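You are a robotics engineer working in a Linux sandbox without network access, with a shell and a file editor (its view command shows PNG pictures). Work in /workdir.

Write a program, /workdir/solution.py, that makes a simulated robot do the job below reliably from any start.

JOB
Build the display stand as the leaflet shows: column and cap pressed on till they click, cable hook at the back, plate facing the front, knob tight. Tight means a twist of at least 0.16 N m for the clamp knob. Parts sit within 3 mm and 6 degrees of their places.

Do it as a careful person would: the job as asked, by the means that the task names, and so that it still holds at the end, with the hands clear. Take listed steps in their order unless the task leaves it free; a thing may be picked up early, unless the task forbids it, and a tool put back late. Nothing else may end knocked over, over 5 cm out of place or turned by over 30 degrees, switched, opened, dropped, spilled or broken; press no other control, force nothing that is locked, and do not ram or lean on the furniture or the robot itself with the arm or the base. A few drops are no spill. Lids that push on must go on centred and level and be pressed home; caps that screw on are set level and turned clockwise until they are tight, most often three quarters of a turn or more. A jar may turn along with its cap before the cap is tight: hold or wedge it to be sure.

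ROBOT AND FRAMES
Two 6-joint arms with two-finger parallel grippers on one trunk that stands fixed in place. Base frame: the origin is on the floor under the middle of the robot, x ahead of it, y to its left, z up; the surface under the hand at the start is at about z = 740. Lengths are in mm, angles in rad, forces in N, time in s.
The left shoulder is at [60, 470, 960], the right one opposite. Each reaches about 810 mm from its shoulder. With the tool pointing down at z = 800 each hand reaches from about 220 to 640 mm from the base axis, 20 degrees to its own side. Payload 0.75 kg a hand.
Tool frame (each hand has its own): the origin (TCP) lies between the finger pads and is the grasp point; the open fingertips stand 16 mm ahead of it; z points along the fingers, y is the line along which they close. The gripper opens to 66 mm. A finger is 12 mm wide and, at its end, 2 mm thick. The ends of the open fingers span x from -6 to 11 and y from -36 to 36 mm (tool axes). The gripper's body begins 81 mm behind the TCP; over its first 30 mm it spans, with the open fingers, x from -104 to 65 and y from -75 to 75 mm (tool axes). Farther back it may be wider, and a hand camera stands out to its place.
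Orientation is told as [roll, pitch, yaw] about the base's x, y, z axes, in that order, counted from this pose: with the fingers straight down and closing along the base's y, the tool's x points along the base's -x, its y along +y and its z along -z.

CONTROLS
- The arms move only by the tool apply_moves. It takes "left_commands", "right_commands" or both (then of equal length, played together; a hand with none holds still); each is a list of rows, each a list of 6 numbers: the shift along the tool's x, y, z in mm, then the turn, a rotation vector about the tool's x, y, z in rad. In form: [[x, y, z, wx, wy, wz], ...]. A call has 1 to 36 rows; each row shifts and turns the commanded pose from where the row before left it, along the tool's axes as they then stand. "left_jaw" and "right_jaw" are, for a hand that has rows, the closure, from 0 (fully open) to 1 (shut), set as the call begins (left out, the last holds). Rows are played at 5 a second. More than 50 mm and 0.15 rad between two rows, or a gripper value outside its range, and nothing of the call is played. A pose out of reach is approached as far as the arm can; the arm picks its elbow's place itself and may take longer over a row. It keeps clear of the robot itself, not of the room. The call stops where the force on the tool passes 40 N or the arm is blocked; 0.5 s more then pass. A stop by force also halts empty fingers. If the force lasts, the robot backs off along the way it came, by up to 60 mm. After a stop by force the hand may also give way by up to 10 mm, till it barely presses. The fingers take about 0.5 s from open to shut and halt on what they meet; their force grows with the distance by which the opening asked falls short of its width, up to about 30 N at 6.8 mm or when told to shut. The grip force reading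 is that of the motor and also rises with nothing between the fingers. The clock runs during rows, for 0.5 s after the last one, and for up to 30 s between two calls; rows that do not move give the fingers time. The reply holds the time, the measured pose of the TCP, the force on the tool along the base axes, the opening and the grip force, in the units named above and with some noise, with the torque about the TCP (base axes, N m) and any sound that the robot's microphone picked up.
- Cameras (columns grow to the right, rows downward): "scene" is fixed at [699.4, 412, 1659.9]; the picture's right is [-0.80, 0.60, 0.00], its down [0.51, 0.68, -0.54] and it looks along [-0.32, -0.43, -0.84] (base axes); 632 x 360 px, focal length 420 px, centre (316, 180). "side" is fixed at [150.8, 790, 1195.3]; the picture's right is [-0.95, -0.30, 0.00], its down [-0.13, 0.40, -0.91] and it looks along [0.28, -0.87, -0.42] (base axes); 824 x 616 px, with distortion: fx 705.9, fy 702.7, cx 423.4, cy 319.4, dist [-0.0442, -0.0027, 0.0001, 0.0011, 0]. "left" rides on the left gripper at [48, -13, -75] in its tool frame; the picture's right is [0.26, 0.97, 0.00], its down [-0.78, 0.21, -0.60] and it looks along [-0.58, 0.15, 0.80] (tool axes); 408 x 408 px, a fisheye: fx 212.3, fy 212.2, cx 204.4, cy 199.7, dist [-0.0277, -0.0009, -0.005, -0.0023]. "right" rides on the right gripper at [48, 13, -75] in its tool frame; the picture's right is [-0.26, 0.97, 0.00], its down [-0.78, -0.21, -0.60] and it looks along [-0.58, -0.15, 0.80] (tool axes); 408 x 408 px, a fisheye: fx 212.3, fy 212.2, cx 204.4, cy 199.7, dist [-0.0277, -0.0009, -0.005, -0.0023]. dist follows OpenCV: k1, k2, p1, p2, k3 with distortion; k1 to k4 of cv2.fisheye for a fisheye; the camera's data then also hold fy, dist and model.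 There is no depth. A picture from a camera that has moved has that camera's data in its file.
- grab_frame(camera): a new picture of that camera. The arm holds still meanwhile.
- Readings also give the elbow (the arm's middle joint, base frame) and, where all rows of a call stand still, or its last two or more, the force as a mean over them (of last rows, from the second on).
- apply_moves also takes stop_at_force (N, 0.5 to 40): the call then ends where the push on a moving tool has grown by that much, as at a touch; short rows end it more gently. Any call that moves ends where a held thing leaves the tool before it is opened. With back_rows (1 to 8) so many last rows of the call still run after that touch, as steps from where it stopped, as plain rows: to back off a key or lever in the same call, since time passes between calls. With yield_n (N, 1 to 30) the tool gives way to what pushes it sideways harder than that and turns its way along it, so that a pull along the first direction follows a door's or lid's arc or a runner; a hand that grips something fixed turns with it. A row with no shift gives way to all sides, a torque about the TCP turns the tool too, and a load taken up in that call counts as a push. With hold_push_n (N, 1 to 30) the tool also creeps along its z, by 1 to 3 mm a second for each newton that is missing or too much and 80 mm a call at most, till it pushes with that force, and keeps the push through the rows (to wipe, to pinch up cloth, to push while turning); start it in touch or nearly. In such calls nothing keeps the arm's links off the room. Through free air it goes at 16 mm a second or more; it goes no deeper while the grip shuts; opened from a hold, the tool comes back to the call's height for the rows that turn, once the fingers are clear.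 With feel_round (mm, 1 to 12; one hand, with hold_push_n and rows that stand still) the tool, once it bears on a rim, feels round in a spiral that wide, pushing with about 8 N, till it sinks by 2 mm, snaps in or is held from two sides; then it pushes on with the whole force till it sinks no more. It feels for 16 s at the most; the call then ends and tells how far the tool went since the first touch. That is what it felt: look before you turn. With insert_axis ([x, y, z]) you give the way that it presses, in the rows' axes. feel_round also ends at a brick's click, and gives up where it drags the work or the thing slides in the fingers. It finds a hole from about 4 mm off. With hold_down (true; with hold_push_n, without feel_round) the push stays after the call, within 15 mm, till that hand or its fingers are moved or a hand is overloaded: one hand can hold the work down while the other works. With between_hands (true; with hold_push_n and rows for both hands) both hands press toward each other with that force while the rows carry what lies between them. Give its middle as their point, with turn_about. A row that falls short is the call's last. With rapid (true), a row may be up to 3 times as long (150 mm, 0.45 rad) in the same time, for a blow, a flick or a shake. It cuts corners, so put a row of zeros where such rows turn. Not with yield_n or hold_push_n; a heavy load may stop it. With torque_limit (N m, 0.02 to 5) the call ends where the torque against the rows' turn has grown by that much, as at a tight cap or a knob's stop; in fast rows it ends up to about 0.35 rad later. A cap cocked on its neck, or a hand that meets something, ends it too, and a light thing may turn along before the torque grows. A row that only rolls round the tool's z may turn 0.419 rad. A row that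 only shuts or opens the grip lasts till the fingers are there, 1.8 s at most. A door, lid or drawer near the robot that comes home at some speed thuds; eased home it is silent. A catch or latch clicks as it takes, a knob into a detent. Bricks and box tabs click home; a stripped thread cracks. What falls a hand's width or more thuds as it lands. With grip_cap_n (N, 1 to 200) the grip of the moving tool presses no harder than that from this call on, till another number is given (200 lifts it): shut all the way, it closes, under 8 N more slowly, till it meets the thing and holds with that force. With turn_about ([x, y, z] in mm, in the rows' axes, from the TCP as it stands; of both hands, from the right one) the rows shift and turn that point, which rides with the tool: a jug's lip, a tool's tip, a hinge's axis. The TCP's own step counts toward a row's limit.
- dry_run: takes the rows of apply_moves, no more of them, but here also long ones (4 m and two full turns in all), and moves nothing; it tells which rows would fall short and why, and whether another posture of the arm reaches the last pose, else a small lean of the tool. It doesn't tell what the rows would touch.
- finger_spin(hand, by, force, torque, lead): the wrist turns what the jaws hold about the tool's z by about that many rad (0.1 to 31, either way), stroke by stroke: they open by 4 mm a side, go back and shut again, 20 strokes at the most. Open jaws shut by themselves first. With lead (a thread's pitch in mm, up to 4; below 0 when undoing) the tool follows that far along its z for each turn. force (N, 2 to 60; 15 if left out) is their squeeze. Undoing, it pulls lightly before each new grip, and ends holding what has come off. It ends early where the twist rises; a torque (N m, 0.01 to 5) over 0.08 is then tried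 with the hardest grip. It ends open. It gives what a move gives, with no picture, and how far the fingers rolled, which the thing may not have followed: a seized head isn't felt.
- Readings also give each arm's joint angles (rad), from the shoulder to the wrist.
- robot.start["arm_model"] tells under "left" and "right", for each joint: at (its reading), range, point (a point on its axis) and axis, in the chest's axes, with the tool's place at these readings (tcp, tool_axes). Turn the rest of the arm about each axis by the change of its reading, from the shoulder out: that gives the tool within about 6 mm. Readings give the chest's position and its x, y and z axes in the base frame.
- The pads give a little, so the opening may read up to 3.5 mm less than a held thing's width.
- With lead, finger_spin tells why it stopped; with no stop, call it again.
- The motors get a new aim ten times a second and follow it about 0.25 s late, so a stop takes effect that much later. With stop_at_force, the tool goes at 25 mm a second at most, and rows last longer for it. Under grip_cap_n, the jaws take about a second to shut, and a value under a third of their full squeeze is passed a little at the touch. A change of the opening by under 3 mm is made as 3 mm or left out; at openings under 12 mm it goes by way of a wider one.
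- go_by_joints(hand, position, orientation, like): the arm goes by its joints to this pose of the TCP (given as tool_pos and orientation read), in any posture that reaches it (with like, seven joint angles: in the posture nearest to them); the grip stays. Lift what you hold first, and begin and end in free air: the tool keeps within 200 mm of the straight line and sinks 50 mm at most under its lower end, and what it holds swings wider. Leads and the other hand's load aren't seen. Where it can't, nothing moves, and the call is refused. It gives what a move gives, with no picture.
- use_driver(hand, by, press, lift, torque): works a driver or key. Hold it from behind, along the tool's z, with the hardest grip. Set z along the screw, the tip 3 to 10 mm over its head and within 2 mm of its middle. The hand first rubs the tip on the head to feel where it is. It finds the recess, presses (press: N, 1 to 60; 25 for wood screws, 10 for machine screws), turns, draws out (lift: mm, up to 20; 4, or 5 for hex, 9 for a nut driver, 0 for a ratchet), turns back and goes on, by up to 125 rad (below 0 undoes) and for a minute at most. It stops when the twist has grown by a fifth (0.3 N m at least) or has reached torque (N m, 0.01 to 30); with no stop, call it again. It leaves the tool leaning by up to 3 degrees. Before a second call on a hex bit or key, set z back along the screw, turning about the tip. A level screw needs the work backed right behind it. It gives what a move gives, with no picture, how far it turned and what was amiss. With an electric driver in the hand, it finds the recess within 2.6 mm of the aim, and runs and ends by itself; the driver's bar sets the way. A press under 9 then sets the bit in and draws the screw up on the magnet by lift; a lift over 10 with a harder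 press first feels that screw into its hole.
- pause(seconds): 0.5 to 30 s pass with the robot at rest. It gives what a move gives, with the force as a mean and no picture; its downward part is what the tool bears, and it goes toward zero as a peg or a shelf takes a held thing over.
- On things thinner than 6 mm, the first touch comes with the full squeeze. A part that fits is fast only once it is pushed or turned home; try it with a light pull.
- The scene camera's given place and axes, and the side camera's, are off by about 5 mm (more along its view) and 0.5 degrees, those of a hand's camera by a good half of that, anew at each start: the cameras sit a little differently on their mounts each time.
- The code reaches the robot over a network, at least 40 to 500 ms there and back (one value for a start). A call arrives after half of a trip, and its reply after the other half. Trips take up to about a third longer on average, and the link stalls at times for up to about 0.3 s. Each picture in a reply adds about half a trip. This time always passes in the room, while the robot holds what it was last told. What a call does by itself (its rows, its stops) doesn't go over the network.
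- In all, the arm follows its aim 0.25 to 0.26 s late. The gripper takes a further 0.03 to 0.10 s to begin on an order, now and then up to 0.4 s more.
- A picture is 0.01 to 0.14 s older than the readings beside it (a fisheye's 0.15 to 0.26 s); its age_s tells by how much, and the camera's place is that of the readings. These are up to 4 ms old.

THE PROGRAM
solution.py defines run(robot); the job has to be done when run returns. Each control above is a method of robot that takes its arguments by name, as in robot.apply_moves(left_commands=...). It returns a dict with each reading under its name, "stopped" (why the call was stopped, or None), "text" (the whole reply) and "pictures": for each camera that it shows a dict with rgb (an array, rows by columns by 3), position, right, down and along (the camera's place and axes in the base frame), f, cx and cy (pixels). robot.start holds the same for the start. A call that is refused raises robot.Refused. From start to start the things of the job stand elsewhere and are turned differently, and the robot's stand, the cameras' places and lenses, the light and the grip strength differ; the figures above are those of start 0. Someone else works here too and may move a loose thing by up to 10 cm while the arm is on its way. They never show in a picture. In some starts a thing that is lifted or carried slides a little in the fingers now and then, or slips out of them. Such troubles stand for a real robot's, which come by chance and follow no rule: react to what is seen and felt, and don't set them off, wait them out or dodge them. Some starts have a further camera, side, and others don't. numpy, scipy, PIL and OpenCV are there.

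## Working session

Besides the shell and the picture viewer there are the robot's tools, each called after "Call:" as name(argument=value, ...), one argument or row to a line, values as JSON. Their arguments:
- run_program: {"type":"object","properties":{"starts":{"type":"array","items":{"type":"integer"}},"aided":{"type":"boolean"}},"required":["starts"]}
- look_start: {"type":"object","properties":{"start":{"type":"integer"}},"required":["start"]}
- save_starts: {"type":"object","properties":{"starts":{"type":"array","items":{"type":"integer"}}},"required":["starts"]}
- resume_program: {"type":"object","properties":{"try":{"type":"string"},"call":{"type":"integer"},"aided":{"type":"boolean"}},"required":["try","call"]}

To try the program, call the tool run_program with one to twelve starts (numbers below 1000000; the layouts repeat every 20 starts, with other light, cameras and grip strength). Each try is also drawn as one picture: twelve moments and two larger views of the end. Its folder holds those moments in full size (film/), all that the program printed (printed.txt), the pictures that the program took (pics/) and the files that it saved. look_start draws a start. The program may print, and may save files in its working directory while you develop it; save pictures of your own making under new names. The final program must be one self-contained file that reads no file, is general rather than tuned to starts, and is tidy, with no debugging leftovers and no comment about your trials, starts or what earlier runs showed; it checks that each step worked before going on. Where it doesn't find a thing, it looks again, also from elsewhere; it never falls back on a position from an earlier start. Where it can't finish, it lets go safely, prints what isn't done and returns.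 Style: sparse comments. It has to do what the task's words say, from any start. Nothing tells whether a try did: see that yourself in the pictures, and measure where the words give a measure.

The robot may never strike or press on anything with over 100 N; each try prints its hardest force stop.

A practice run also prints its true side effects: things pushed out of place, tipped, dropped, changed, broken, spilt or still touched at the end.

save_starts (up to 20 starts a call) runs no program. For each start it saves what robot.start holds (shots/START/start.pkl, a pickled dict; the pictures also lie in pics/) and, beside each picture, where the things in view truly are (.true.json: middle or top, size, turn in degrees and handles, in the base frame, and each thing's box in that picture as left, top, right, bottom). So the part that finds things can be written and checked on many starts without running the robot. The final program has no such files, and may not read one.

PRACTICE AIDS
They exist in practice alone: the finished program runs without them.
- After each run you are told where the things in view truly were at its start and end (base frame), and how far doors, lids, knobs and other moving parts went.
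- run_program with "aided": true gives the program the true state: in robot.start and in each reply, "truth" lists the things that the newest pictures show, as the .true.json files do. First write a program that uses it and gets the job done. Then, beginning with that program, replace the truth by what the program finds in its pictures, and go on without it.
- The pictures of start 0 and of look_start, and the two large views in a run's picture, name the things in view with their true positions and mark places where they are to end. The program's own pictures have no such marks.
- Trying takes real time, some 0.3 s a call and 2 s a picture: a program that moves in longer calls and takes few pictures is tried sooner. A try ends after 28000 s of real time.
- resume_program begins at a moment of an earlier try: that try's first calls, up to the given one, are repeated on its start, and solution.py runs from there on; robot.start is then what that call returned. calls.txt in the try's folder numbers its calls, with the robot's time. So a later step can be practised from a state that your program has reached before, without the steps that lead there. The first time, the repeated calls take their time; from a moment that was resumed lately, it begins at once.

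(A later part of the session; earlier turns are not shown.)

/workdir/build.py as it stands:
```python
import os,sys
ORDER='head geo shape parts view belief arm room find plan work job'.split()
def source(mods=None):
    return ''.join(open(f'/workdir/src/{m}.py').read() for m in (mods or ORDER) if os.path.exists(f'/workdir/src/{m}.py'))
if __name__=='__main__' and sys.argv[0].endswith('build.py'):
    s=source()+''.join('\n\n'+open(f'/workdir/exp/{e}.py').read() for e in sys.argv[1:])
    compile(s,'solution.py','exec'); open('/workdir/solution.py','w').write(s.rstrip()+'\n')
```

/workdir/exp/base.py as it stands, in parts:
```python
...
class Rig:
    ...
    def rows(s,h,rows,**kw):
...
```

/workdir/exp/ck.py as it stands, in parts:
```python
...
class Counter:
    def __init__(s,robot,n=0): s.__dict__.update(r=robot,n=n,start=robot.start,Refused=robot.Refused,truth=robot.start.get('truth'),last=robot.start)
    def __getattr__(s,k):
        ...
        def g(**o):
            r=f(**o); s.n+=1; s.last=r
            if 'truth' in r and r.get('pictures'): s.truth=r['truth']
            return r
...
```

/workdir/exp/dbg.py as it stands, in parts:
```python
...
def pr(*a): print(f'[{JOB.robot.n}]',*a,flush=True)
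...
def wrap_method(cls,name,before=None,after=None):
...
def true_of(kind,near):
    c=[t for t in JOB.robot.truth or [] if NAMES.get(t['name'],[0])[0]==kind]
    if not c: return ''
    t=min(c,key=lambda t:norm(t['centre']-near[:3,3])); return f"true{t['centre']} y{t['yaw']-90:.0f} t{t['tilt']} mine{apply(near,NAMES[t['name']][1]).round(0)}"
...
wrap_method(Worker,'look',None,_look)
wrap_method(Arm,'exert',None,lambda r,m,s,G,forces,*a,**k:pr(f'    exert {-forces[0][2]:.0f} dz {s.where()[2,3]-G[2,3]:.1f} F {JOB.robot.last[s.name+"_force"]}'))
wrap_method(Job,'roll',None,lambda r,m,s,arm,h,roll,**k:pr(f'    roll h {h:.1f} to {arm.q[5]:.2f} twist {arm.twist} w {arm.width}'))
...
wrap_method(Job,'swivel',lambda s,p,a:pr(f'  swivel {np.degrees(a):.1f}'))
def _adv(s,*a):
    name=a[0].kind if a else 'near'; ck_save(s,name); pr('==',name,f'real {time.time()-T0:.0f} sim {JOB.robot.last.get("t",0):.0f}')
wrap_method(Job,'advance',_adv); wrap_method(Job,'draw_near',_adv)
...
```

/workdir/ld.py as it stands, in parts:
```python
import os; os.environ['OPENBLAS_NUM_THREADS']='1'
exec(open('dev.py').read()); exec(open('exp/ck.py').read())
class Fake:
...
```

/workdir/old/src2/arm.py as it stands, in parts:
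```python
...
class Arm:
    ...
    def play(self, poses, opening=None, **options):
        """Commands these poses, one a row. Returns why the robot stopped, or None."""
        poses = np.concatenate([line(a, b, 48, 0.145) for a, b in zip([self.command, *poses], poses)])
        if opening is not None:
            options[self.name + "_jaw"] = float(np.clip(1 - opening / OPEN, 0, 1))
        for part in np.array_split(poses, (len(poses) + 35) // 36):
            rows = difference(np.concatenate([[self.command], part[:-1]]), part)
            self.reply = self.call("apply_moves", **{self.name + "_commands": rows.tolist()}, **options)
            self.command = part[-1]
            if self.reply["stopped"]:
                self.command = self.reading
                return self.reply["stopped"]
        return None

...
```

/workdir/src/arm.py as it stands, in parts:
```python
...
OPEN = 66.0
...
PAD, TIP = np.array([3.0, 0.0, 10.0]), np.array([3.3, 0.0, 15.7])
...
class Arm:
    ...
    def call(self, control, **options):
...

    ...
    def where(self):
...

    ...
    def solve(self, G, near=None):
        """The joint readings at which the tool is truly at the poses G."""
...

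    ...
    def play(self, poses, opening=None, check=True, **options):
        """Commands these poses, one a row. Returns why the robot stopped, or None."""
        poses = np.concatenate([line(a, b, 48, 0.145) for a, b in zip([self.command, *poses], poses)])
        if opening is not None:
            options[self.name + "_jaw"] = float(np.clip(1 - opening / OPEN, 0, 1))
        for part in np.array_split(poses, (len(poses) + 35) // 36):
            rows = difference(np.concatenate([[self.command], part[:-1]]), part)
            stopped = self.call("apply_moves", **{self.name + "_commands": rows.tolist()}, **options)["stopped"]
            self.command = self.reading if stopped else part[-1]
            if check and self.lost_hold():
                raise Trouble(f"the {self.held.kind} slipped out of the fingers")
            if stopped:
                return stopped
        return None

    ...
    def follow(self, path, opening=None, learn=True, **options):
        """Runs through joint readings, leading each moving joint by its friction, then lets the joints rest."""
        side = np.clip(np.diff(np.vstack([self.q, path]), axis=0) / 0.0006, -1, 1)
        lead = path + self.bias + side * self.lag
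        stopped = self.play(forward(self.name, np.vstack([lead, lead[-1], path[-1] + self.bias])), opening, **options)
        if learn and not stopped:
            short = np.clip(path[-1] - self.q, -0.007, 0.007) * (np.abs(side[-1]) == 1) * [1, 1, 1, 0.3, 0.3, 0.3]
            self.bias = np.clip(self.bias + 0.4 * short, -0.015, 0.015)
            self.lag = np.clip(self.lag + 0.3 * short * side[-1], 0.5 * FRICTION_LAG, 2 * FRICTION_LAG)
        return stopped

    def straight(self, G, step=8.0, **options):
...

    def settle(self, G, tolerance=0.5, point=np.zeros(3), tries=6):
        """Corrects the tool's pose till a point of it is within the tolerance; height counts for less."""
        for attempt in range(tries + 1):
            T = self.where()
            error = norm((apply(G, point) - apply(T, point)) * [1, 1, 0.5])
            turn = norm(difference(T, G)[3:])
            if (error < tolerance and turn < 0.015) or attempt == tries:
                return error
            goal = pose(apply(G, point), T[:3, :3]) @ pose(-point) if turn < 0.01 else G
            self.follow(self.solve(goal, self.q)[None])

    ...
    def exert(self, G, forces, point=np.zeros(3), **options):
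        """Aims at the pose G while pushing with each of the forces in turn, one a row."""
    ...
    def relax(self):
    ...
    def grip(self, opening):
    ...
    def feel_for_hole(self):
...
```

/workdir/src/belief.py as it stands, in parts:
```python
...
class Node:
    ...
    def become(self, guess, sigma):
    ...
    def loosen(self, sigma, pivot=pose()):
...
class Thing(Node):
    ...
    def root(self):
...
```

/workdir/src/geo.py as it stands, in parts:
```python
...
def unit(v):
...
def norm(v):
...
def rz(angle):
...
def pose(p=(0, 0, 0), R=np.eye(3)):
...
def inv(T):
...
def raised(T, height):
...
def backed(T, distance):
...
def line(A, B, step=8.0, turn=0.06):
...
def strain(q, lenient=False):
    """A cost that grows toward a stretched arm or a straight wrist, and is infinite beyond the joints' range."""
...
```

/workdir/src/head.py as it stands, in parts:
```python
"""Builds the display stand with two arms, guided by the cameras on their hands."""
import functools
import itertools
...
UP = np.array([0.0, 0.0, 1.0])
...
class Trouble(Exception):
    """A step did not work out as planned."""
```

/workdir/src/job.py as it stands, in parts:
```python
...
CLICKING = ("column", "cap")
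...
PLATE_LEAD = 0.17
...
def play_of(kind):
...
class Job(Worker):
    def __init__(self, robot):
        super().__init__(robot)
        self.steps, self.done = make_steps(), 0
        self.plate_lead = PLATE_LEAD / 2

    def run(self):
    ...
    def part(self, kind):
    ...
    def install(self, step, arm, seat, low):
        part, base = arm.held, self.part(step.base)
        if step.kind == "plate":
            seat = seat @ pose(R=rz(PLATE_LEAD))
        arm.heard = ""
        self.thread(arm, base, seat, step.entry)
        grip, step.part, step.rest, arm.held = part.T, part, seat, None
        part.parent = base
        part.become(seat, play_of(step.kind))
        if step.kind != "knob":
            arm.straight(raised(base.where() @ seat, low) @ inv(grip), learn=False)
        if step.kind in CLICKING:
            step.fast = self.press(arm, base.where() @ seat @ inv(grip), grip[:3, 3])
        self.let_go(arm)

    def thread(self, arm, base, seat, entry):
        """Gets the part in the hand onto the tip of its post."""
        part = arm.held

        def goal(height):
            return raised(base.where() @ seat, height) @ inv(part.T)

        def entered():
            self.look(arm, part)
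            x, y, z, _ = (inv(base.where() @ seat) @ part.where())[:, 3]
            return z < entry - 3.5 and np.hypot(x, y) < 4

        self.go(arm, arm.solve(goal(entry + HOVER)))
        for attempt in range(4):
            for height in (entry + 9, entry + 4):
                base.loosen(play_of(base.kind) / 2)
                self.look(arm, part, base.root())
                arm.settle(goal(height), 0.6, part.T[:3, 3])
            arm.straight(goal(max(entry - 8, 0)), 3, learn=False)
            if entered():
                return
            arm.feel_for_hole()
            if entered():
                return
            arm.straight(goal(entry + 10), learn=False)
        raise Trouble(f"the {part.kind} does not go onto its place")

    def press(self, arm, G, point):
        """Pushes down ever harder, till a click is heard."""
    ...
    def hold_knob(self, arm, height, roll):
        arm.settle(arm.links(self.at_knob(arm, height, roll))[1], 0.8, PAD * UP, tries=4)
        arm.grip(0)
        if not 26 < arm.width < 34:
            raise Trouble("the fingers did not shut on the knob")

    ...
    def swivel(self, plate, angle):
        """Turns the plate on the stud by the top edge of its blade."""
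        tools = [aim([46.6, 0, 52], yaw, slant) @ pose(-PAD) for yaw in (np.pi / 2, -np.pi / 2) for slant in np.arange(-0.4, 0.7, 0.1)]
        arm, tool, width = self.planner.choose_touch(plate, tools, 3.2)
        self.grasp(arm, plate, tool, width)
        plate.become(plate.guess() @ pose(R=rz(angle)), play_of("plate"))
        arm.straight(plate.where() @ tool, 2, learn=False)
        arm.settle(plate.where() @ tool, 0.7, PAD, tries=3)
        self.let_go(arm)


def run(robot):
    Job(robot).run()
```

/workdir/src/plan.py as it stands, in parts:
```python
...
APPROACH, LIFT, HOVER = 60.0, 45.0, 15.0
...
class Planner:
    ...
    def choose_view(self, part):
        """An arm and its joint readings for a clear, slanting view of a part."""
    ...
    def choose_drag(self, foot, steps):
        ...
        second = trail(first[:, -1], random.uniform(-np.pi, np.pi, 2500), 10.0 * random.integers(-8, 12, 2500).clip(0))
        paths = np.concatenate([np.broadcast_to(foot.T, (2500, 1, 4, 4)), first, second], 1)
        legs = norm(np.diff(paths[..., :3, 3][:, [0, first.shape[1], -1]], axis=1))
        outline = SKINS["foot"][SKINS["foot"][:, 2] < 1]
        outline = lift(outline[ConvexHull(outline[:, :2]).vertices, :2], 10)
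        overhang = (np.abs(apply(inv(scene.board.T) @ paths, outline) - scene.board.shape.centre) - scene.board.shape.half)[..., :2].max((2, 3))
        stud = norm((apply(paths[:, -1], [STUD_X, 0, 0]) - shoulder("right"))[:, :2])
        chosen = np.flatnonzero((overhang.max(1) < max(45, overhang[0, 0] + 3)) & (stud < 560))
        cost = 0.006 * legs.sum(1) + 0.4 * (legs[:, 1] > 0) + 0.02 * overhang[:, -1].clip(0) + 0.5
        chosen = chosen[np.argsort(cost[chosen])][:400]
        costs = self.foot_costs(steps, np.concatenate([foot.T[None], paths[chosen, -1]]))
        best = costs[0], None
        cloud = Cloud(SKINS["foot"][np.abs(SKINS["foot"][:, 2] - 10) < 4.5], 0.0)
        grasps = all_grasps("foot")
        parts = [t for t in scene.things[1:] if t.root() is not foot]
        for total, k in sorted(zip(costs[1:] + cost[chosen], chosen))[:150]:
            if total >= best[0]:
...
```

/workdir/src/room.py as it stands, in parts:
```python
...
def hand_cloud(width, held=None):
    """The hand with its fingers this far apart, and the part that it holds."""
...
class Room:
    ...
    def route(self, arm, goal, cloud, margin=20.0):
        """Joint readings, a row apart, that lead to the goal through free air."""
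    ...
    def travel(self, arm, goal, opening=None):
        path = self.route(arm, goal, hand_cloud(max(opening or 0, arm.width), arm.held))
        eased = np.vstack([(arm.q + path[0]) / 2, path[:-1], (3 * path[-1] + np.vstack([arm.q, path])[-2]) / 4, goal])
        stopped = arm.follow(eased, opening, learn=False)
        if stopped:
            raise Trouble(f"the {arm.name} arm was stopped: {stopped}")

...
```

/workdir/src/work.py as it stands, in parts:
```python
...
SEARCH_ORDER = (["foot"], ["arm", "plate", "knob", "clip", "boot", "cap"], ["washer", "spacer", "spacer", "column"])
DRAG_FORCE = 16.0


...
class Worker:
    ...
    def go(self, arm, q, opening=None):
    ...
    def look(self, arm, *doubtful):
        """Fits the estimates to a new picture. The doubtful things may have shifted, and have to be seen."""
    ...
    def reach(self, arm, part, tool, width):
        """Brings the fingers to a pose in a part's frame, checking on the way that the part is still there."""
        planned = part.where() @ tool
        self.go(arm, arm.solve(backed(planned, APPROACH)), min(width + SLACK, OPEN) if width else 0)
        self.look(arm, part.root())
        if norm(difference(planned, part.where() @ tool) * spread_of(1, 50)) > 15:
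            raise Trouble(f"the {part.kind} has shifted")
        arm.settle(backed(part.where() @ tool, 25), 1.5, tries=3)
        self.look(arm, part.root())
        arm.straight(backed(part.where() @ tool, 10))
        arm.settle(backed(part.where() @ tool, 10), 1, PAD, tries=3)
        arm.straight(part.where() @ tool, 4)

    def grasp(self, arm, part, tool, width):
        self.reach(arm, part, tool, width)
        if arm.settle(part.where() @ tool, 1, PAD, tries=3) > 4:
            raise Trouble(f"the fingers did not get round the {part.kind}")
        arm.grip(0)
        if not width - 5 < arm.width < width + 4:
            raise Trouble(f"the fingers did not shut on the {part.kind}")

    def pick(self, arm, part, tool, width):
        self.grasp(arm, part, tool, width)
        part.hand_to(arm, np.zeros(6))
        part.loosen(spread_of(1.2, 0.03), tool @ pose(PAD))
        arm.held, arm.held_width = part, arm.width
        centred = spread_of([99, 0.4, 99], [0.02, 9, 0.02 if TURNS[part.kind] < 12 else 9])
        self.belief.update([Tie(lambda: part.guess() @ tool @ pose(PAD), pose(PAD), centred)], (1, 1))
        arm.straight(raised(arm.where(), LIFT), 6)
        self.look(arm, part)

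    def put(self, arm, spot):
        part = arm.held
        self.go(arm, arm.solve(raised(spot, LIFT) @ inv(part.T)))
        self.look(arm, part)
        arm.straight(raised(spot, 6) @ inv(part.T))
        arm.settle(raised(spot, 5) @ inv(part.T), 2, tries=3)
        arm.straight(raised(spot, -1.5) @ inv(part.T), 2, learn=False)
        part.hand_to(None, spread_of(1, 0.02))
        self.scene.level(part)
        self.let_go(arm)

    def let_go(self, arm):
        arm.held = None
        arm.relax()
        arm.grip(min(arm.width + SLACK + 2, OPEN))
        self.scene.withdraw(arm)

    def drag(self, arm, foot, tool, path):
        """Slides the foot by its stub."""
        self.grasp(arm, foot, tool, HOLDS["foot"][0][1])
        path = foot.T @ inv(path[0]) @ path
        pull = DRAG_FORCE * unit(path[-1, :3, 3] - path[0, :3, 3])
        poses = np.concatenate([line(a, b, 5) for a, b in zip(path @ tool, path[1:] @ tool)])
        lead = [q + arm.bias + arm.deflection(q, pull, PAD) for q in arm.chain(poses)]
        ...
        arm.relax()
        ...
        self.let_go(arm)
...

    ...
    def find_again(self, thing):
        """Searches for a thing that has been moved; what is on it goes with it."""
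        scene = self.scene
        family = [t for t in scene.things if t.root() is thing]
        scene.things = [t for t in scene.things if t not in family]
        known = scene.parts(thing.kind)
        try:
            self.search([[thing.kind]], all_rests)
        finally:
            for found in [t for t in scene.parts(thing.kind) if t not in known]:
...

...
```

```bash
cd /workdir
python3 - <<'E'
s=open('src/arm.py').read()
s=s.replace('''            stopped = self.call("apply_moves", **{self.name + "_commands": rows.tolist()}, **options)["stopped"]
            self.command = self.reading if stopped else part[-1]
''','''            reply = self.call("apply_moves", **{self.name + "_commands": rows.tolist()}, **options)
            stopped = reply["stopped"] or ("out of reach" if "out of reach" in reply["text"] else None)
            self.command = self.reading if stopped else part[-1]
''')
s=s.replace("self.bias + 0.4 * short","self.bias + 0.3 * short").replace("self.lag + 0.3 * short","self.lag + 0.15 * short")
s=s.replace("def settle(self, G, tolerance=0.5, point=np.zeros(3), tries=6):","def settle(self, G, tolerance, point=PAD, tries=3):")
s=s.replace("turn < 0.015) or","turn < 0.02) or").replace("if turn < 0.01 else G","if turn < 0.012 else G")
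open('src/arm.py','w').write(s)

s=open('src/room.py').read()
s=s.replace('''        path = self.route(arm, goal, hand_cloud(max(opening or 0, arm.width), arm.held))
''','''        if not np.isfinite(strain(goal, True)):
            raise Trouble(f"the {arm.name} arm cannot reach that far")
        path = self.route(arm, goal, hand_cloud(max(opening or 0, arm.width), arm.held))
''')
s=s.replace('''        if stopped:
            raise Trouble(f"the {arm.name} arm was stopped: {stopped}")
''','''        if stopped or np.abs(arm.q - goal).max() > 0.15:
            raise Trouble(f"the {arm.name} arm did not arrive ({stopped or 'other posture'})")
''')
open('src/room.py','w').write(s)

s=open('src/plan.py').read()
s=s.replace("0.02 * overhang[:, -1].clip(0) + 0.5","0.02 * overhang[:, -1].clip(0) + 0.9")
open('src/plan.py','w').write(s)

s=open('src/work.py').read()
a=s.index("        arm.settle(backed(part.where() @ tool, 25)"); b=s.index("        arm.grip(0)\n")
s=s[:a]+'''        arm.straight(backed(part.where() @ tool, 22), 12)
        self.look(arm, part.root())
        arm.settle(backed(part.where() @ tool, 22), 2.5)
        arm.straight(part.where() @ tool, 6)

    def grasp(self, arm, part, tool, width):
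        self.reach(arm, part, tool, width)
        if arm.settle(part.where() @ tool, 1.8) > 4.5:
            raise Trouble(f"the fingers did not get round the {part.kind}")
'''+s[b:]
s=s.replace("arm.straight(raised(arm.where(), LIFT), 6)\n        self.look(arm, part)\n","arm.straight(raised(arm.where(), LIFT), 8)\n        self.look(arm, part)\n")
s=s.replace("arm.settle(raised(spot, 5) @ inv(part.T), 2, tries=3)","arm.settle(raised(spot, 6) @ inv(part.T), 3)")
a=s.index("        pull = DRAG_FORCE"); b=s.index("        arm.relax()\n        T = arm.where()")
s=s[:a]+'''        poses, force = np.concatenate([line(a, b, 3) for a, b in zip(path @ tool, path[1:] @ tool)]), 4.0
        for _ in range(30):
            here = arm.where()[:3, 3]
            k = norm(poses[:, :3, 3] - here).argmin()
            G = poses[min(k + 5, len(poses) - 1)]
            if k >= len(poses) - 2 or force > 30 or arm.exert(G, [force * unit((G[:3, 3] - here) * [1, 1, 0])] * 2, PAD):
                break
            force += 0.25 * np.clip(norm(G[:3, 3] - here) - norm(arm.where()[:3, 3] - here) - 2, -8, 12)
'''+s[b:]
s=s.replace("DRAG_FORCE = 16.0\n","")
s=s.replace('''        scene = self.scene
        family = [''','''        scene = self.scene
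        if not any(arm.held for arm in self.arms):
            arm, q = self.planner.choose_view(thing)
            self.go(arm, q, OPEN)
            with contextlib.suppress(Missing):
                return self.look(arm, thing)
        family = [''')
open('src/work.py','w').write(s)
s=open('src/head.py').read().replace("import functools","import contextlib\nimport functools"); open('src/head.py','w').write(s)

s=open('src/job.py').read()
a=s.index("        if step.kind == \"plate\":\n            seat ="); b=s.index("        self.let_go(arm)\n\n    def thread")
s=s[:a]+'''        lead = pose(R=rz(PLATE_LEAD * (step.kind == "plate")))
        arm.heard = ""
        self.thread(arm, base, seat @ lead, step.entry)
        G, origin = base.where() @ seat @ lead @ inv(part.T), part.T[:3, 3]
        step.part, step.rest, part.parent, arm.held = part, step.seat @ lead, base, None
        part.become(step.rest, play_of(step.kind))
        if step.kind != "knob":
            arm.straight(raised(G, low), learn=False)
        if step.kind in CLICKING:
            step.fast = self.press(arm, G, origin)
'''+s[b:]
a=s.index("        def entered():"); b=s.index("        raise Trouble(f\"the {part.kind} does not go onto its place\")")
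s=s[:a]+'''        def offset():
            return (inv(base.where() @ seat) @ part.where())[:3, 3]

        def entered():
            if offset()[2] < entry - 3.5:
                self.look(arm, part)
            return offset()[2] < entry - 3.5 and norm(offset()[:2]) < 4

        self.go(arm, arm.solve(goal(entry + HOVER)))
        for attempt in range(4):
            for _ in range(3):
                base.loosen(play_of(base.kind) / 2)
                self.look(arm, part, base.root())
                near = norm(offset()[:2]) < 4
                if arm.settle(goal(entry + 5), 1.3, part.T[:3, 3]) < 3 and near:
                    break
            else:
                raise Trouble(f"the {part.kind} cannot be brought over its place")
            arm.straight(goal(max(entry - 8, 0)), 4, learn=False)
            if entered():
                return
            arm.feel_for_hole()
            if entered():
                return
            arm.straight(goal(entry + 10), learn=False)
'''+s[b:]
s=s.replace("0.8, PAD * UP, tries=4)","1.5, PAD * UP)").replace("0.7, PAD, tries=3)","1.0)")
s=s.replace("        self.plate_lead = PLATE_LEAD / 2\n","")
open('src/job.py','w').write(s)

s=open('exp/dbg.py').read()
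s=s.replace('''def _adv(s,*a):''','''class Stop(Exception): pass
TROUBLES=[0]; MOST=4
def _rec(s,t):
    TROUBLES[0]+=t is not None
    if TROUBLES[0]>MOST: raise Stop()
wrap_method(Worker,'recover',_rec)
def _adv(s,*a):''')
s=s.replace("def run(robot):\n    global JOB","def run(robot):\n    try: run2(robot)\n    except Stop: print('STOPPED: too many troubles')\ndef run2(robot):\n    global JOB")
s=s.replace("JOB.robot.last.get(\"t\",0)","JOB.robot.t")
s=s.replace('''pr(f'    exert {-forces[0][2]:.0f} dz {s.where()[2,3]-G[2,3]:.1f} F''','''pr(f'    exert {norm(forces[0]):.0f} d {(s.where()-G)[:3,3].round(1)} F''')
open('exp/dbg.py','w').write(s)
s=open('exp/ck.py').read()
s=s.replace("last=robot.start)","last=robot.start,t=0)").replace("s.last=r","s.last=r; s.t=r.get('t',s.t)")
open('exp/ck.py','w').write(s)
E
python3 build.py util ck dbg
```

```text
(no output)
```

Call:
run_program(
  starts=[0,2,9,16],
  aided=true,
)

```text
start 0: the program ran to its end; ended at 956 s after 387 calls; force stops 0; side effects: none; picture: runs/024_start0/film.png
truly, at the start (base frame, mm): display stand foot middle [402.0, -68.0, 776.0], turned -7.0 degrees; column boot middle [535.0, 130.0, 758.0], turned -90.0 degrees; cable clip middle [433.0, 117.0, 755.0], turned -69.0 degrees; height spacer middle [416.0, 352.0, 757.0], turned 164.0 degrees; height spacer middle [306.0, 333.0, 757.0], turned -41.0 degrees; stand arm middle [398.0, -435.0, 779.0], turned -146.0 degrees; swivel washer middle [535.0, -325.0, 758.0], turned -90.0 degrees; mounting plate middle [512.0, -230.0, 799.0], turned -90.0 degrees; stand column middle [540.0, 230.0, 848.0], turned -90.0 degrees; clamp knob middle [437.0, -308.0, 756.0], turned 61.0 degrees; column cap middle [356.0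, 153.0, 757.0], turned 5.0 degrees; cream parts board middle [445.0, -40.0, 774.0], turned -90.0 degrees; display stand leaflet middle [715.0, -40.0, 873.0], turned -90.0 degrees
truly, at the end (base frame, mm): display stand foot middle [402.0, -68.0, 776.0], turned -7.0 degrees; column boot middle [409.0, -13.0, 772.0], turned 174.0 degrees; cable clip middle [411.0, 0.0, 789.0], turned -6.0 degrees; height spacer middle [409.0, -13.0, 848.0], turned 173.0 degrees; height spacer middle [410.0, -13.0, 813.0], turned 174.0 degrees; stand arm middle [406.0, -43.0, 905.0], turned -7.0 degrees; mounting plate middle [398.0, -101.0, 916.0], turned -10.0 degrees; stand column middle [409.0, -13.0, 862.0], turned 173.0 degrees; clamp knob middle [401.0, -85.0, 939.0], turned 81.0 degrees; column cap middle [409.0, -13.0, 963.0], turned -6.0 degrees; cream parts board middle [445.0, -40.0, 774.0], turned -90.0 degrees
1.2 33.4 0.9 0.7 0.6]
[303]     settle 2.6 in 3 calls [0.9 -2.0 -0.9 0.9 -0.1 0.4]
[305]    >> the right tool went since the first touch: [-1.5, 1.3, -5.1]
[305]    >> stopped in row 2 (right hand): it sank and bears again, or is held from two sides; the commanded pose is now the measured one
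[306]     refit knob 0.75 moved [0.3 -0.1 0.1 -0.0 -1.0 0.2]
[306]      on seat [-0.2 0.3 8.2 0.3 -0.2 -0.1]
[309] == knob real 2429 sim 709
[311]     seen on post knob 0.78 (70.1,0.0,73.5 y-0.0 t0.7) true[401.0, -85.0, 946.0] y5 t2 mine[398. -88. 947.]
[313]     refit foot 0.92 moved [0.3 -0.0 0.0 0.0 0.0 0.0]
[315]     refit foot 0.92 moved [-0.2 -0.2 0.1 0.0 -0.0 -0.0]
[318]     settle 0.9 in 2 calls [0.6 0.5 -0.2 -0.5 0.1 0.2]
[321]     roll h 7.1 to 2.09 twist 0.07 w 30.7
[324]     roll h 7.1 to -2.40 twist -0.08 w 39.8
[327]     settle 1.5 in 3 calls [0.5 0.9 -1.9 -0.6 0.2 -0.2]
[330]     roll h 6.2 to 2.09 twist 0.03 w 28.8
[333]     roll h 6.2 to -2.40 twist -0.03 w 39.8
[333]     settle 1.0 in 0 calls [0.7 0.5 -0.7 -0.1 0.2 -0.2]
[336]     roll h 5.2 to 2.09 twist 0.1 w 29.0
[339]     roll h 5.2 to -2.40 twist -0.05 w 40.1
[340]     settle 0.8 in 1 calls [0.0 0.7 0.4 -0.2 0.5 -0.0]
[343]     roll h 4.3 to 2.09 twist 0.07 w 30.7
[346]     roll h 4.3 to -2.40 twist -0.08 w 40.8
[346]     settle 1.4 in 0 calls [-0.2 1.2 -1.2 -0.4 -0.1 0.2]
[349]     roll h 3.3 to 2.10 twist 0.07 w 29.0
[352]     roll h 3.3 to -2.40 twist 0.01 w 39.8
[352]     settle 0.7 in 0 calls [-0.3 0.6 -0.1 -0.3 0.1 0.0]
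[355]     roll h 2.3 to 2.10 twist 0.06 w 28.8
[358]     roll h 2.3 to -2.40 twist 0.08 w 39.8
[360]     settle 0.7 in 2 calls [0.3 -0.0 -1.3 -0.2 0.2 0.3]
[363]     roll h 1.4 to 2.10 twist 0.07 w 30.0
[366]     roll h 1.4 to -2.39 twist -0.05 w 40.1
[367]     settle 1.3 in 1 calls [0.4 0.9 -1.3 -0.4 0.2 0.3]
[370]     roll h 0.4 to 2.10 twist 0.02 w 30.7
[373]     roll h 0.4 to -2.40 twist -0.03 w 39.6
[373]     settle 1.4 in 0 calls [0.7 0.4 -2.2 -0.1 0.2 0.0]
[375]    >> stopped in row 21 (right hand): the torque grew by the amount asked; the commanded pose is now the measured one
[375]     roll h 0.0 to -0.26 twist -0.34 w 28.6
[379]     twist_home True -0.12 twist 0.47
[382] == knob real 3452 sim 936
[384]     seen on post knob 0.74 (70.0,-0.0,65.4 y-0.0 t0.4) true[401.0, -85.0, 939.0] y-9 t2 mine[397. -88. 939.]
[386]     seen on post plate 0.51 (70.4,0.2,42.8 y-2.7 t1.5) true[398.0, -101.0, 916.0] y-100 t3 mine[ 393. -106.  919.]
The knob is on.
[387] end real 3513

start 2: the program ran to its end; ended at 377 s after 179 calls; force stops 0; side effects: none; picture: runs/024_start2/film.png
truly, at the start (base frame, mm): display stand foot middle [445.0, -140.0, 776.0], turned -90.0 degrees; column boot middle [535.0, 30.0, 758.0], turned -90.0 degrees; cable clip middle [283.0, -87.0, 752.0], turned 151.0 degrees; height spacer middle [392.0, 251.0, 757.0], turned -73.0 degrees; height spacer middle [293.0, 194.0, 762.0], turned 73.0 degrees; stand arm middle [383.0, -373.0, 787.0], turned 167.0 degrees; swivel washer middle [535.0, -425.0, 758.0], turned -90.0 degrees; mounting plate middle [512.0, -330.0, 799.0], turned -90.0 degrees; stand column middle [551.0, 108.0, 766.0], turned -6.0 degrees; clamp knob middle [455.0, -425.0, 756.0], turned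 -90.0 degrees; column cap middle [388.0, 56.0, 757.0], turned 100.0 degrees; cream parts board middle [445.0, -140.0, 774.0], turned -90.0 degrees; display stand leaflet middle [715.0, -140.0, 873.0], turned -90.0 degrees
truly, at the end (base frame, mm): display stand foot middle [439.0, -111.0, 776.0], turned -69.0 degrees; column boot middle [498.0, -112.0, 947.0], turned -69.0 degrees; cable clip middle [265.0, -78.0, 763.0], turned 88.0 degrees; height spacer middle [392.0, 251.0, 757.0], turned -73.0 degrees; height spacer middle [293.0, 194.0, 762.0], turned 73.0 degrees; stand arm middle [383.0, -372.0, 787.0], turned 167.0 degrees; swivel washer middle [535.0, -425.0, 758.0], turned -90.0 degrees; mounting plate middle [512.0, -330.0, 799.0], turned -90.0 degrees; stand column middle [490.0, -92.0, 862.0], turned 111.0 degrees; clamp knob middle [455.0, -425.0, 756.0], turned -90.0 degrees; column cap middle [388.0, 56.0, 757.0], turned 100.0 degrees; cream parts board middle [445.0, -140.0, 774.0], turned -90.0 degrees; orange cloth middle [654.0, 327.0, 766.0], its own corners [[540.0, 369.0, 741.0], [680.0, 343.0, 741.0], [796.0, 249.0, 741.0], [598.0, 368.0, 800.0]], 19% lying open
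]     refit boot 0.59 moved [-0.2 -0.4 0.9 -0.8 0.2 0.8]
[107]   picked width 53.3 off [1.5 0.1 -0.3 -0.8 0.8 -0.3]
[107] == boot real 773 sim 222
[107]   install boot left low 60 entry 200 tilt 53
[109]     refit boot 0.59 moved [-0.1 -0.3 0.1 -0.3 0.1 0.1]
[109]     refit foot 0.81 moved [-0.3 -0.2 0.1 0.0 0.0 -0.1]
[109]      on seat [-1.8 -1.3 212.5 -0.7 -0.1 0.1]
[111]     settle 1.2 in 2 calls [0.6 1.1 0.3 -0.3 0.1 0.0]
[113]    >> the left tool went since the first touch: [0.4, -2.2, -5.3]
[113]    >> stopped in row 2 (left hand): it sank and bears again, or is held from two sides; the commanded pose is now the measured one
[114]     refit boot 0.70 moved [0.1 -1.3 -8.5 -9.0 0.1 0.1]
[114]      on seat [-0.1 2.8 181.9 -7.2 0.0 0.4]
[118] == boot real 923 sim 256
[121]     seen on post boot 0.34 (-0.1,0.0,180.3 y-0.1 t0.6) true[498.0, -112.0, 947.0] y-159 t74 mine[487. -96. 953.]
[121]   reach right boot at (486.7,-96.3,943.1 y-159.4 t0.5) tilt 15 q [ 0.77  0.58  1.06 -0.09  1.22  0.45] true[498.0, -112.0, 947.0] y-159 t74 mine[487. -96. 953.]
[123]     refit foot 0.89 moved [0.2 0.2 0.0 0.0 0.0 -0.1]
[125]     refit foot 0.93 moved [0.0 -0.0 -0.0 -0.0 -0.0 -0.0]
[125]     settle 1.1 in 0 calls [0.8 0.7 -0.3 0.2 0.2 -0.1]
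[128]     settle 0.7 in 2 calls [0.2 -0.0 1.4 0.3 -0.1 -0.1]
Trouble: the fingers did not shut on the boot.
[132] == boot real 1004 sim 287
[134]     seen on post boot 0.00 (-0.1,0.0,180.4 y-0.1 t0.6) true[498.0, -112.0, 947.0] y-159 t73 mine[487. -97. 953.]
The boot is on.
[134] == clip real 1013 sim 289
[134]   reach right clip at (287.6,-78.5,747.0 y62.1 t12.5) tilt 11 q [ 1.14  0.67  1.6  -0.22  0.9  -2.9 ] true[283.0, -87.0, 752.0] y61 t13 mine[280. -91. 752.]
[137]     refit clip 0.70 moved [-0.0 -0.0 0.3 -0.1 0.3 0.0]
[139]     refit clip 0.66 moved [-0.3 0.2 0.1 0.0 0.2 0.0]
[142]     settle 1.7 in 3 calls [1.0 1.3 0.2 -0.5 0.1 0.2]
[146]     settle 4.3 in 3 calls [-1.8 3.3 2.4 -0.3 -0.6 0.4]
Trouble: the fingers did not shut on the clip.
[150] == clip real 1088 sim 319
[150]   reach right clip at (287.3,-78.7,747.3 y62.1 t12.4) tilt 11 q [ 1.13  0.67  1.59 -0.22  0.91 -2.9 ] true[283.0, -87.0, 752.0] y61 t13 mine[279. -91. 753.]
[152]     refit clip 0.00 moved [0.0 0.0 0.0 0.0 0.0 0.0]
Trouble: the clip is not where it was.
[154]     refit clip 0.00 moved [0.0 0.0 0.0 0.0 0.0 0.0]
[179]   find ['clip'] 12 views; missing []
[179] == clip real 1240 sim 377
Trouble: neither hand can get at the clip.
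STOPPED: too many troubles

start 9: the program ran to its end; ended at 1135 s after 415 calls; force stops 0; side effects: none; picture: runs/024_start9/film.png
truly, at the start (base frame, mm): display stand foot middle [348.0, -93.0, 776.0], turned 88.0 degrees; column boot middle [357.0, 121.0, 758.0], turned 85.0 degrees; cable clip middle [518.0, -96.0, 755.0], turned -154.0 degrees; height spacer middle [361.0, 305.0, 757.0], turned -126.0 degrees; height spacer middle [395.0, 218.0, 765.0], turned 3.0 degrees; stand arm middle [322.0, -320.0, 787.0], turned 31.0 degrees; swivel washer middle [485.0, -375.0, 758.0], turned -90.0 degrees; mounting plate middle [462.0, -280.0, 799.0], turned -90.0 degrees; stand column middle [490.0, 180.0, 848.0], turned -90.0 degrees; clamp knob middle [405.0, -375.0, 756.0], turned -90.0 degrees; column cap middle [295.0, 80.0, 757.0], turned -90.0 degrees; cream parts board middle [395.0, -90.0, 774.0], turned -90.0 degrees; display stand leaflet middle [666.0, -70.0, 873.0], turned -90.0 degrees; orange cloth middle [604.0, 377.0, 766.0], its own corners [[490.0, 419.0, 741.0], [630.0, 393.0, 741.0], [746.0, 299.0, 741.0], [548.0, 418.0, 800.0]], 19% lying open
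truly, at the end (base frame, mm): display stand foot middle [349.0, -92.0, 776.0], turned 88.0 degrees; column boot middle [293.0, -90.0, 772.0], turned -2.0 degrees; cable clip middle [280.0, -90.0, 789.0], turned 88.0 degrees; height spacer middle [294.0, -90.0, 813.0], turned 88.0 degrees; height spacer middle [293.0, -90.0, 848.0], turned -2.0 degrees; stand arm middle [324.0, -91.0, 905.0], turned 89.0 degrees; swivel washer middle [364.0, -92.0, 902.0], turned -35.0 degrees; mounting plate middle [382.0, -92.0, 916.0], turned 88.0 degrees; stand column middle [294.0, -91.0, 862.0], turned 179.0 degrees; clamp knob middle [366.0, -92.0, 939.0], turned -50.0 degrees; column cap middle [294.0, -91.0, 963.0], turned -1.0 degrees; cream parts board middle [395.0, -90.0, 774.0], turned -90.0 degrees; orange cloth middle [604.0, 377.0, 766.0], its own corners [[490.0, 419.0, 741.0], [630.0, 393.0, 741.0], [746.0, 299.0, 741.0], [548.0, 418.0, 800.0]], 19% lying open
 2.9 to 2.09 twist 0.1 w 30.8
[345]     roll h 2.9 to -2.40 twist -0.08 w 39.8
[345]     settle 1.1 in 0 calls [0.6 -0.8 0.7 -0.0 0.3 -0.2]
[348]     roll h 1.9 to 2.09 twist 0.1 w 29.9
[351]     roll h 1.9 to -2.40 twist -0.07 w 40.0
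[351]     settle 1.2 in 0 calls [1.1 -0.1 0.7 -0.0 0.3 -0.3]
[354]     roll h 1.0 to 2.09 twist -0.01 w 28.5
[357]     roll h 1.0 to -2.41 twist 0.02 w 39.6
[357]     settle 1.3 in 0 calls [1.2 -0.3 0.6 -0.0 0.4 -0.4]
[359]    >> stopped in row 14 (right hand): the torque grew by the amount asked; the commanded pose is now the measured one
[359]     roll h 0.0 to -0.95 twist -0.29 w 29.9
[360]     twist_home True -0.93 twist 0.36
[363] == knob real 3854 sim 984
[365]     seen on post knob 0.76 (70.1,0.1,66.5 y0.0 t0.3) true[366.0, -93.0, 939.0] y-131 t2 mine[357. -94. 940.]
[367]     seen on post plate 0.45 (70.5,0.1,42.1 y-4.4 t2.9) true[382.0, -94.0, 916.0] y-7 t3 mine[375. -96. 919.]
[369]     refit foot 0.94 moved [-0.1 -0.1 0.0 -0.0 0.1 -0.1]
[371]     refit foot 0.94 moved [0.0 -0.2 -0.0 -0.0 -0.0 0.2]
[375]     settle 1.5 in 3 calls [0.6 0.4 -2.6 -0.2 -0.0 -0.6]
[377]     roll h 0.3 to -1.01 twist -0.02 w 30.1
[380]   swivel 5.5
[380]   reach right plate at (355.9,-93.4,907.2 y-6.2 t4.7) tilt 8 q [ 0.78  0.56  1.1   0.11  1.42 -0.73] true[382.0, -94.0, 916.0] y-7 t3 mine[375. -95. 919.]
[382]     refit foot 0.92 moved [0.3 0.3 0.0 0.0 -0.0 0.0]
[384]     refit foot 0.92 moved [-0.2 0.1 0.0 0.0 -0.0 0.0]
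[384]     settle 2.0 in 0 calls [-0.9 1.9 -0.9 -0.0 -0.0 -0.6]
[386]     settle 1.7 in 1 calls [-1.4 0.5 -2.2 -0.5 0.2 -0.7]
[391]     settle 2.9 in 3 calls [-0.9 2.8 -1.5 -0.4 -0.0 -0.7]
[394] == knob real 4186 sim 1069
[396]     seen on post knob 0.74 (70.1,-0.0,67.7 y-0.0 t0.4) true[366.0, -92.0, 939.0] y-18 t2 mine[357. -93. 941.]
[398]     refit foot 0.93 moved [0.3 0.1 -0.0 0.0 -0.0 -0.1]
[400]     refit foot 0.93 moved [0.2 -0.1 0.0 -0.0 -0.0 -0.1]
[404]     settle 1.6 in 3 calls [0.2 1.5 0.1 -0.3 0.1 -0.2]
[406]    >> stopped in row 21 (right hand): the torque grew by the amount asked; the commanded pose is now the measured one
[406]     roll h 1.3 to -0.20 twist -0.07 w 28.5
[407]     twist_home True -0.18 twist 0.61
[410] == knob real 4405 sim 1112
[412]     seen on post knob 0.68 (70.0,0.2,69.2 y-0.0 t0.5) true[366.0, -92.0, 939.0] y-140 t2 mine[357. -94. 942.]
[414]     seen on post plate 0.55 (70.2,0.4,45.0 y0.5 t2.8) true[382.0, -92.0, 916.0] y-2 t3 mine[375. -94. 920.]
The knob is on.
[415] end real 4477

start 16: the program ran to its end; ended at 713 s after 359 calls; force stops 0; side effects: none; picture: runs/024_start16/film.png
truly, at the start (base frame, mm): display stand foot middle [451.0, -25.0, 776.0], turned 171.0 degrees; column boot middle [535.0, 130.0, 758.0], turned -90.0 degrees; cable clip middle [439.0, 130.0, 755.0], turned -90.0 degrees; height spacer middle [284.0, 261.0, 764.0], turned 54.0 degrees; height spacer middle [396.0, 219.0, 765.0], turned -74.0 degrees; stand arm middle [363.0, -250.0, 787.0], turned 172.0 degrees; swivel washer middle [535.0, -325.0, 758.0], turned -90.0 degrees; mounting plate middle [512.0, -230.0, 799.0], turned -90.0 degrees; stand column middle [540.0, 230.0, 848.0], turned -90.0 degrees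; clamp knob middle [471.0, -342.0, 756.0], turned 149.0 degrees; column cap middle [345.0, 130.0, 757.0], turned -90.0 degrees; cream parts board middle [445.0, -40.0, 774.0], turned -90.0 degrees; display stand leaflet middle [715.0, -40.0, 873.0], turned -90.0 degrees
truly, at the end (base frame, mm): display stand foot middle [401.0, -56.0, 776.0], turned 146.0 degrees; column boot middle [370.0, -102.0, 772.0], turned -125.0 degrees; cable clip middle [362.0, -113.0, 789.0], turned 145.0 degrees; height spacer middle [370.0, -102.0, 813.0], turned 145.0 degrees; height spacer middle [370.0, -101.0, 848.0], turned -125.0 degrees; stand arm middle [387.0, -76.0, 905.0], turned 145.0 degrees; swivel washer middle [410.0, -43.0, 902.0], turned -36.0 degrees; mounting plate middle [512.0, -230.0, 799.0], turned -90.0 degrees; stand column middle [370.0, -101.0, 862.0], turned -125.0 degrees; clamp knob middle [471.0, -342.0, 756.0], turned 149.0 degrees; column cap middle [345.0, 130.0, 757.0], turned -90.0 degrees; cream parts board middle [445.0, -40.0, 774.0], turned -90.0 degrees; display stand leaflet middle [715.0, -40.0, 873.0], turned -90.0 degrees; orange cloth middle [654.0, 427.0, 766.0], its own corners [[540.0, 469.0, 741.0], [680.0, 443.0, 741.0], [796.0, 349.0, 741.0], [598.0, 468.0, 800.0]], 19% lying open
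 y-127 t2 mine[405. -45. 909.]
[306]     refit foot 0.84 moved [0.1 0.4 0.0 -0.0 -0.0 -0.1]
[308]     refit foot 0.86 moved [-0.4 -0.2 -0.0 0.0 0.0 0.0]
[308]     settle 1.6 in 0 calls [-0.7 -1.3 -1.5 0.3 -0.1 0.1]
[310]     settle 1.7 in 1 calls [1.1 -1.1 -0.4 0.9 -0.1 -0.1]
Trouble: the fingers did not shut on the washer.
[314] == washer real 2271 sim 637
[316]     seen on post washer 0.57 (70.1,0.1,37.4 y-0.0 t0.1) true[410.0, -43.0, 902.0] y-126 t2 mine[405. -46. 906.]
[316]   reach right washer at (404.9,-45.9,903.7 y55.6 t1.0) tilt 8 q [ 0.88  0.63  1.13  0.03  1.22 -0.11] true[410.0, -43.0, 902.0] y-126 t2 mine[405. -46. 906.]
[318]     refit foot 0.82 moved [-0.0 0.2 0.0 -0.0 -0.0 -0.1]
[320]     refit foot 0.84 moved [0.2 -0.3 -0.1 0.0 -0.0 0.2]
[321]     settle 1.5 in 1 calls [-1.0 -0.7 -2.0 0.2 -0.4 0.0]
[322]     settle 1.2 in 0 calls [0.6 -0.9 1.1 0.2 0.1 0.1]
[327] == washer real 2329 sim 660
[329]     seen on post washer 0.64 (70.0,-0.0,36.9 y0.0 t0.0) true[410.0, -43.0, 902.0] y-126 t2 mine[405. -45. 904.]
[329]   reach right washer at (405.2,-45.2,901.7 y55.9 t1.3) tilt 7 q [ 0.89  0.65  1.09  0.03  1.25 -0.11] true[410.0, -43.0, 902.0] y-126 t2 mine[405. -45. 904.]
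[331]     refit foot 0.83 moved [0.1 -0.0 0.0 0.0 -0.0 0.0]
[333]     refit foot 0.84 moved [0.4 1.1 -0.0 0.1 -0.0 -0.1]
[333]     settle 1.5 in 0 calls [0.6 -1.2 1.0 0.3 0.7 -0.0]
[336]     settle 1.0 in 2 calls [0.1 -0.9 0.7 0.1 -0.2 0.2]
[341] == washer real 2393 sim 684
[343]     seen on post washer 0.66 (70.1,0.1,37.0 y-0.0 t0.1) true[410.0, -43.0, 902.0] y-126 t2 mine[405. -45. 904.]
[343]   reach right washer at (405.1,-44.6,901.1 y55.8 t2.8) tilt 7 q [ 0.89  0.65  1.08  0.02  1.26 -0.1 ] true[410.0, -43.0, 902.0] y-126 t2 mine[405. -45. 904.]
[345]     refit foot 0.83 moved [-0.2 -0.2 0.1 -0.0 0.0 -0.0]
[347]     refit foot 0.77 moved [0.9 -0.2 0.3 -0.0 0.1 0.2]
[347]     settle 0.7 in 0 calls [0.1 0.6 -0.2 0.2 0.7 0.4]
[348]     settle 1.1 in 0 calls [0.9 -0.1 1.1 -0.0 0.3 0.1]
[353] == washer real 2448 sim 702
[355]     seen on post washer 0.58 (70.0,-0.0,40.1 y0.0 t0.0) true[410.0, -43.0, 902.0] y-126 t2 mine[405. -46. 907.]
[355]   reach right washer at (405.4,-46.2,904.3 y55.1 t7.8) tilt 10 q [ 0.89  0.64  1.09  0.02  1.26 -0.11] true[410.0, -43.0, 902.0] y-126 t2 mine[405. -46. 907.]
[357]     refit foot 0.55 moved [2.6 0.8 0.1 0.0 0.0 0.2]
[359]     refit foot 0.00 moved [0.0 0.0 0.0 0.0 0.0 -0.0]
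Trouble: the foot is not where it was.
STOPPED: too many troubles
```

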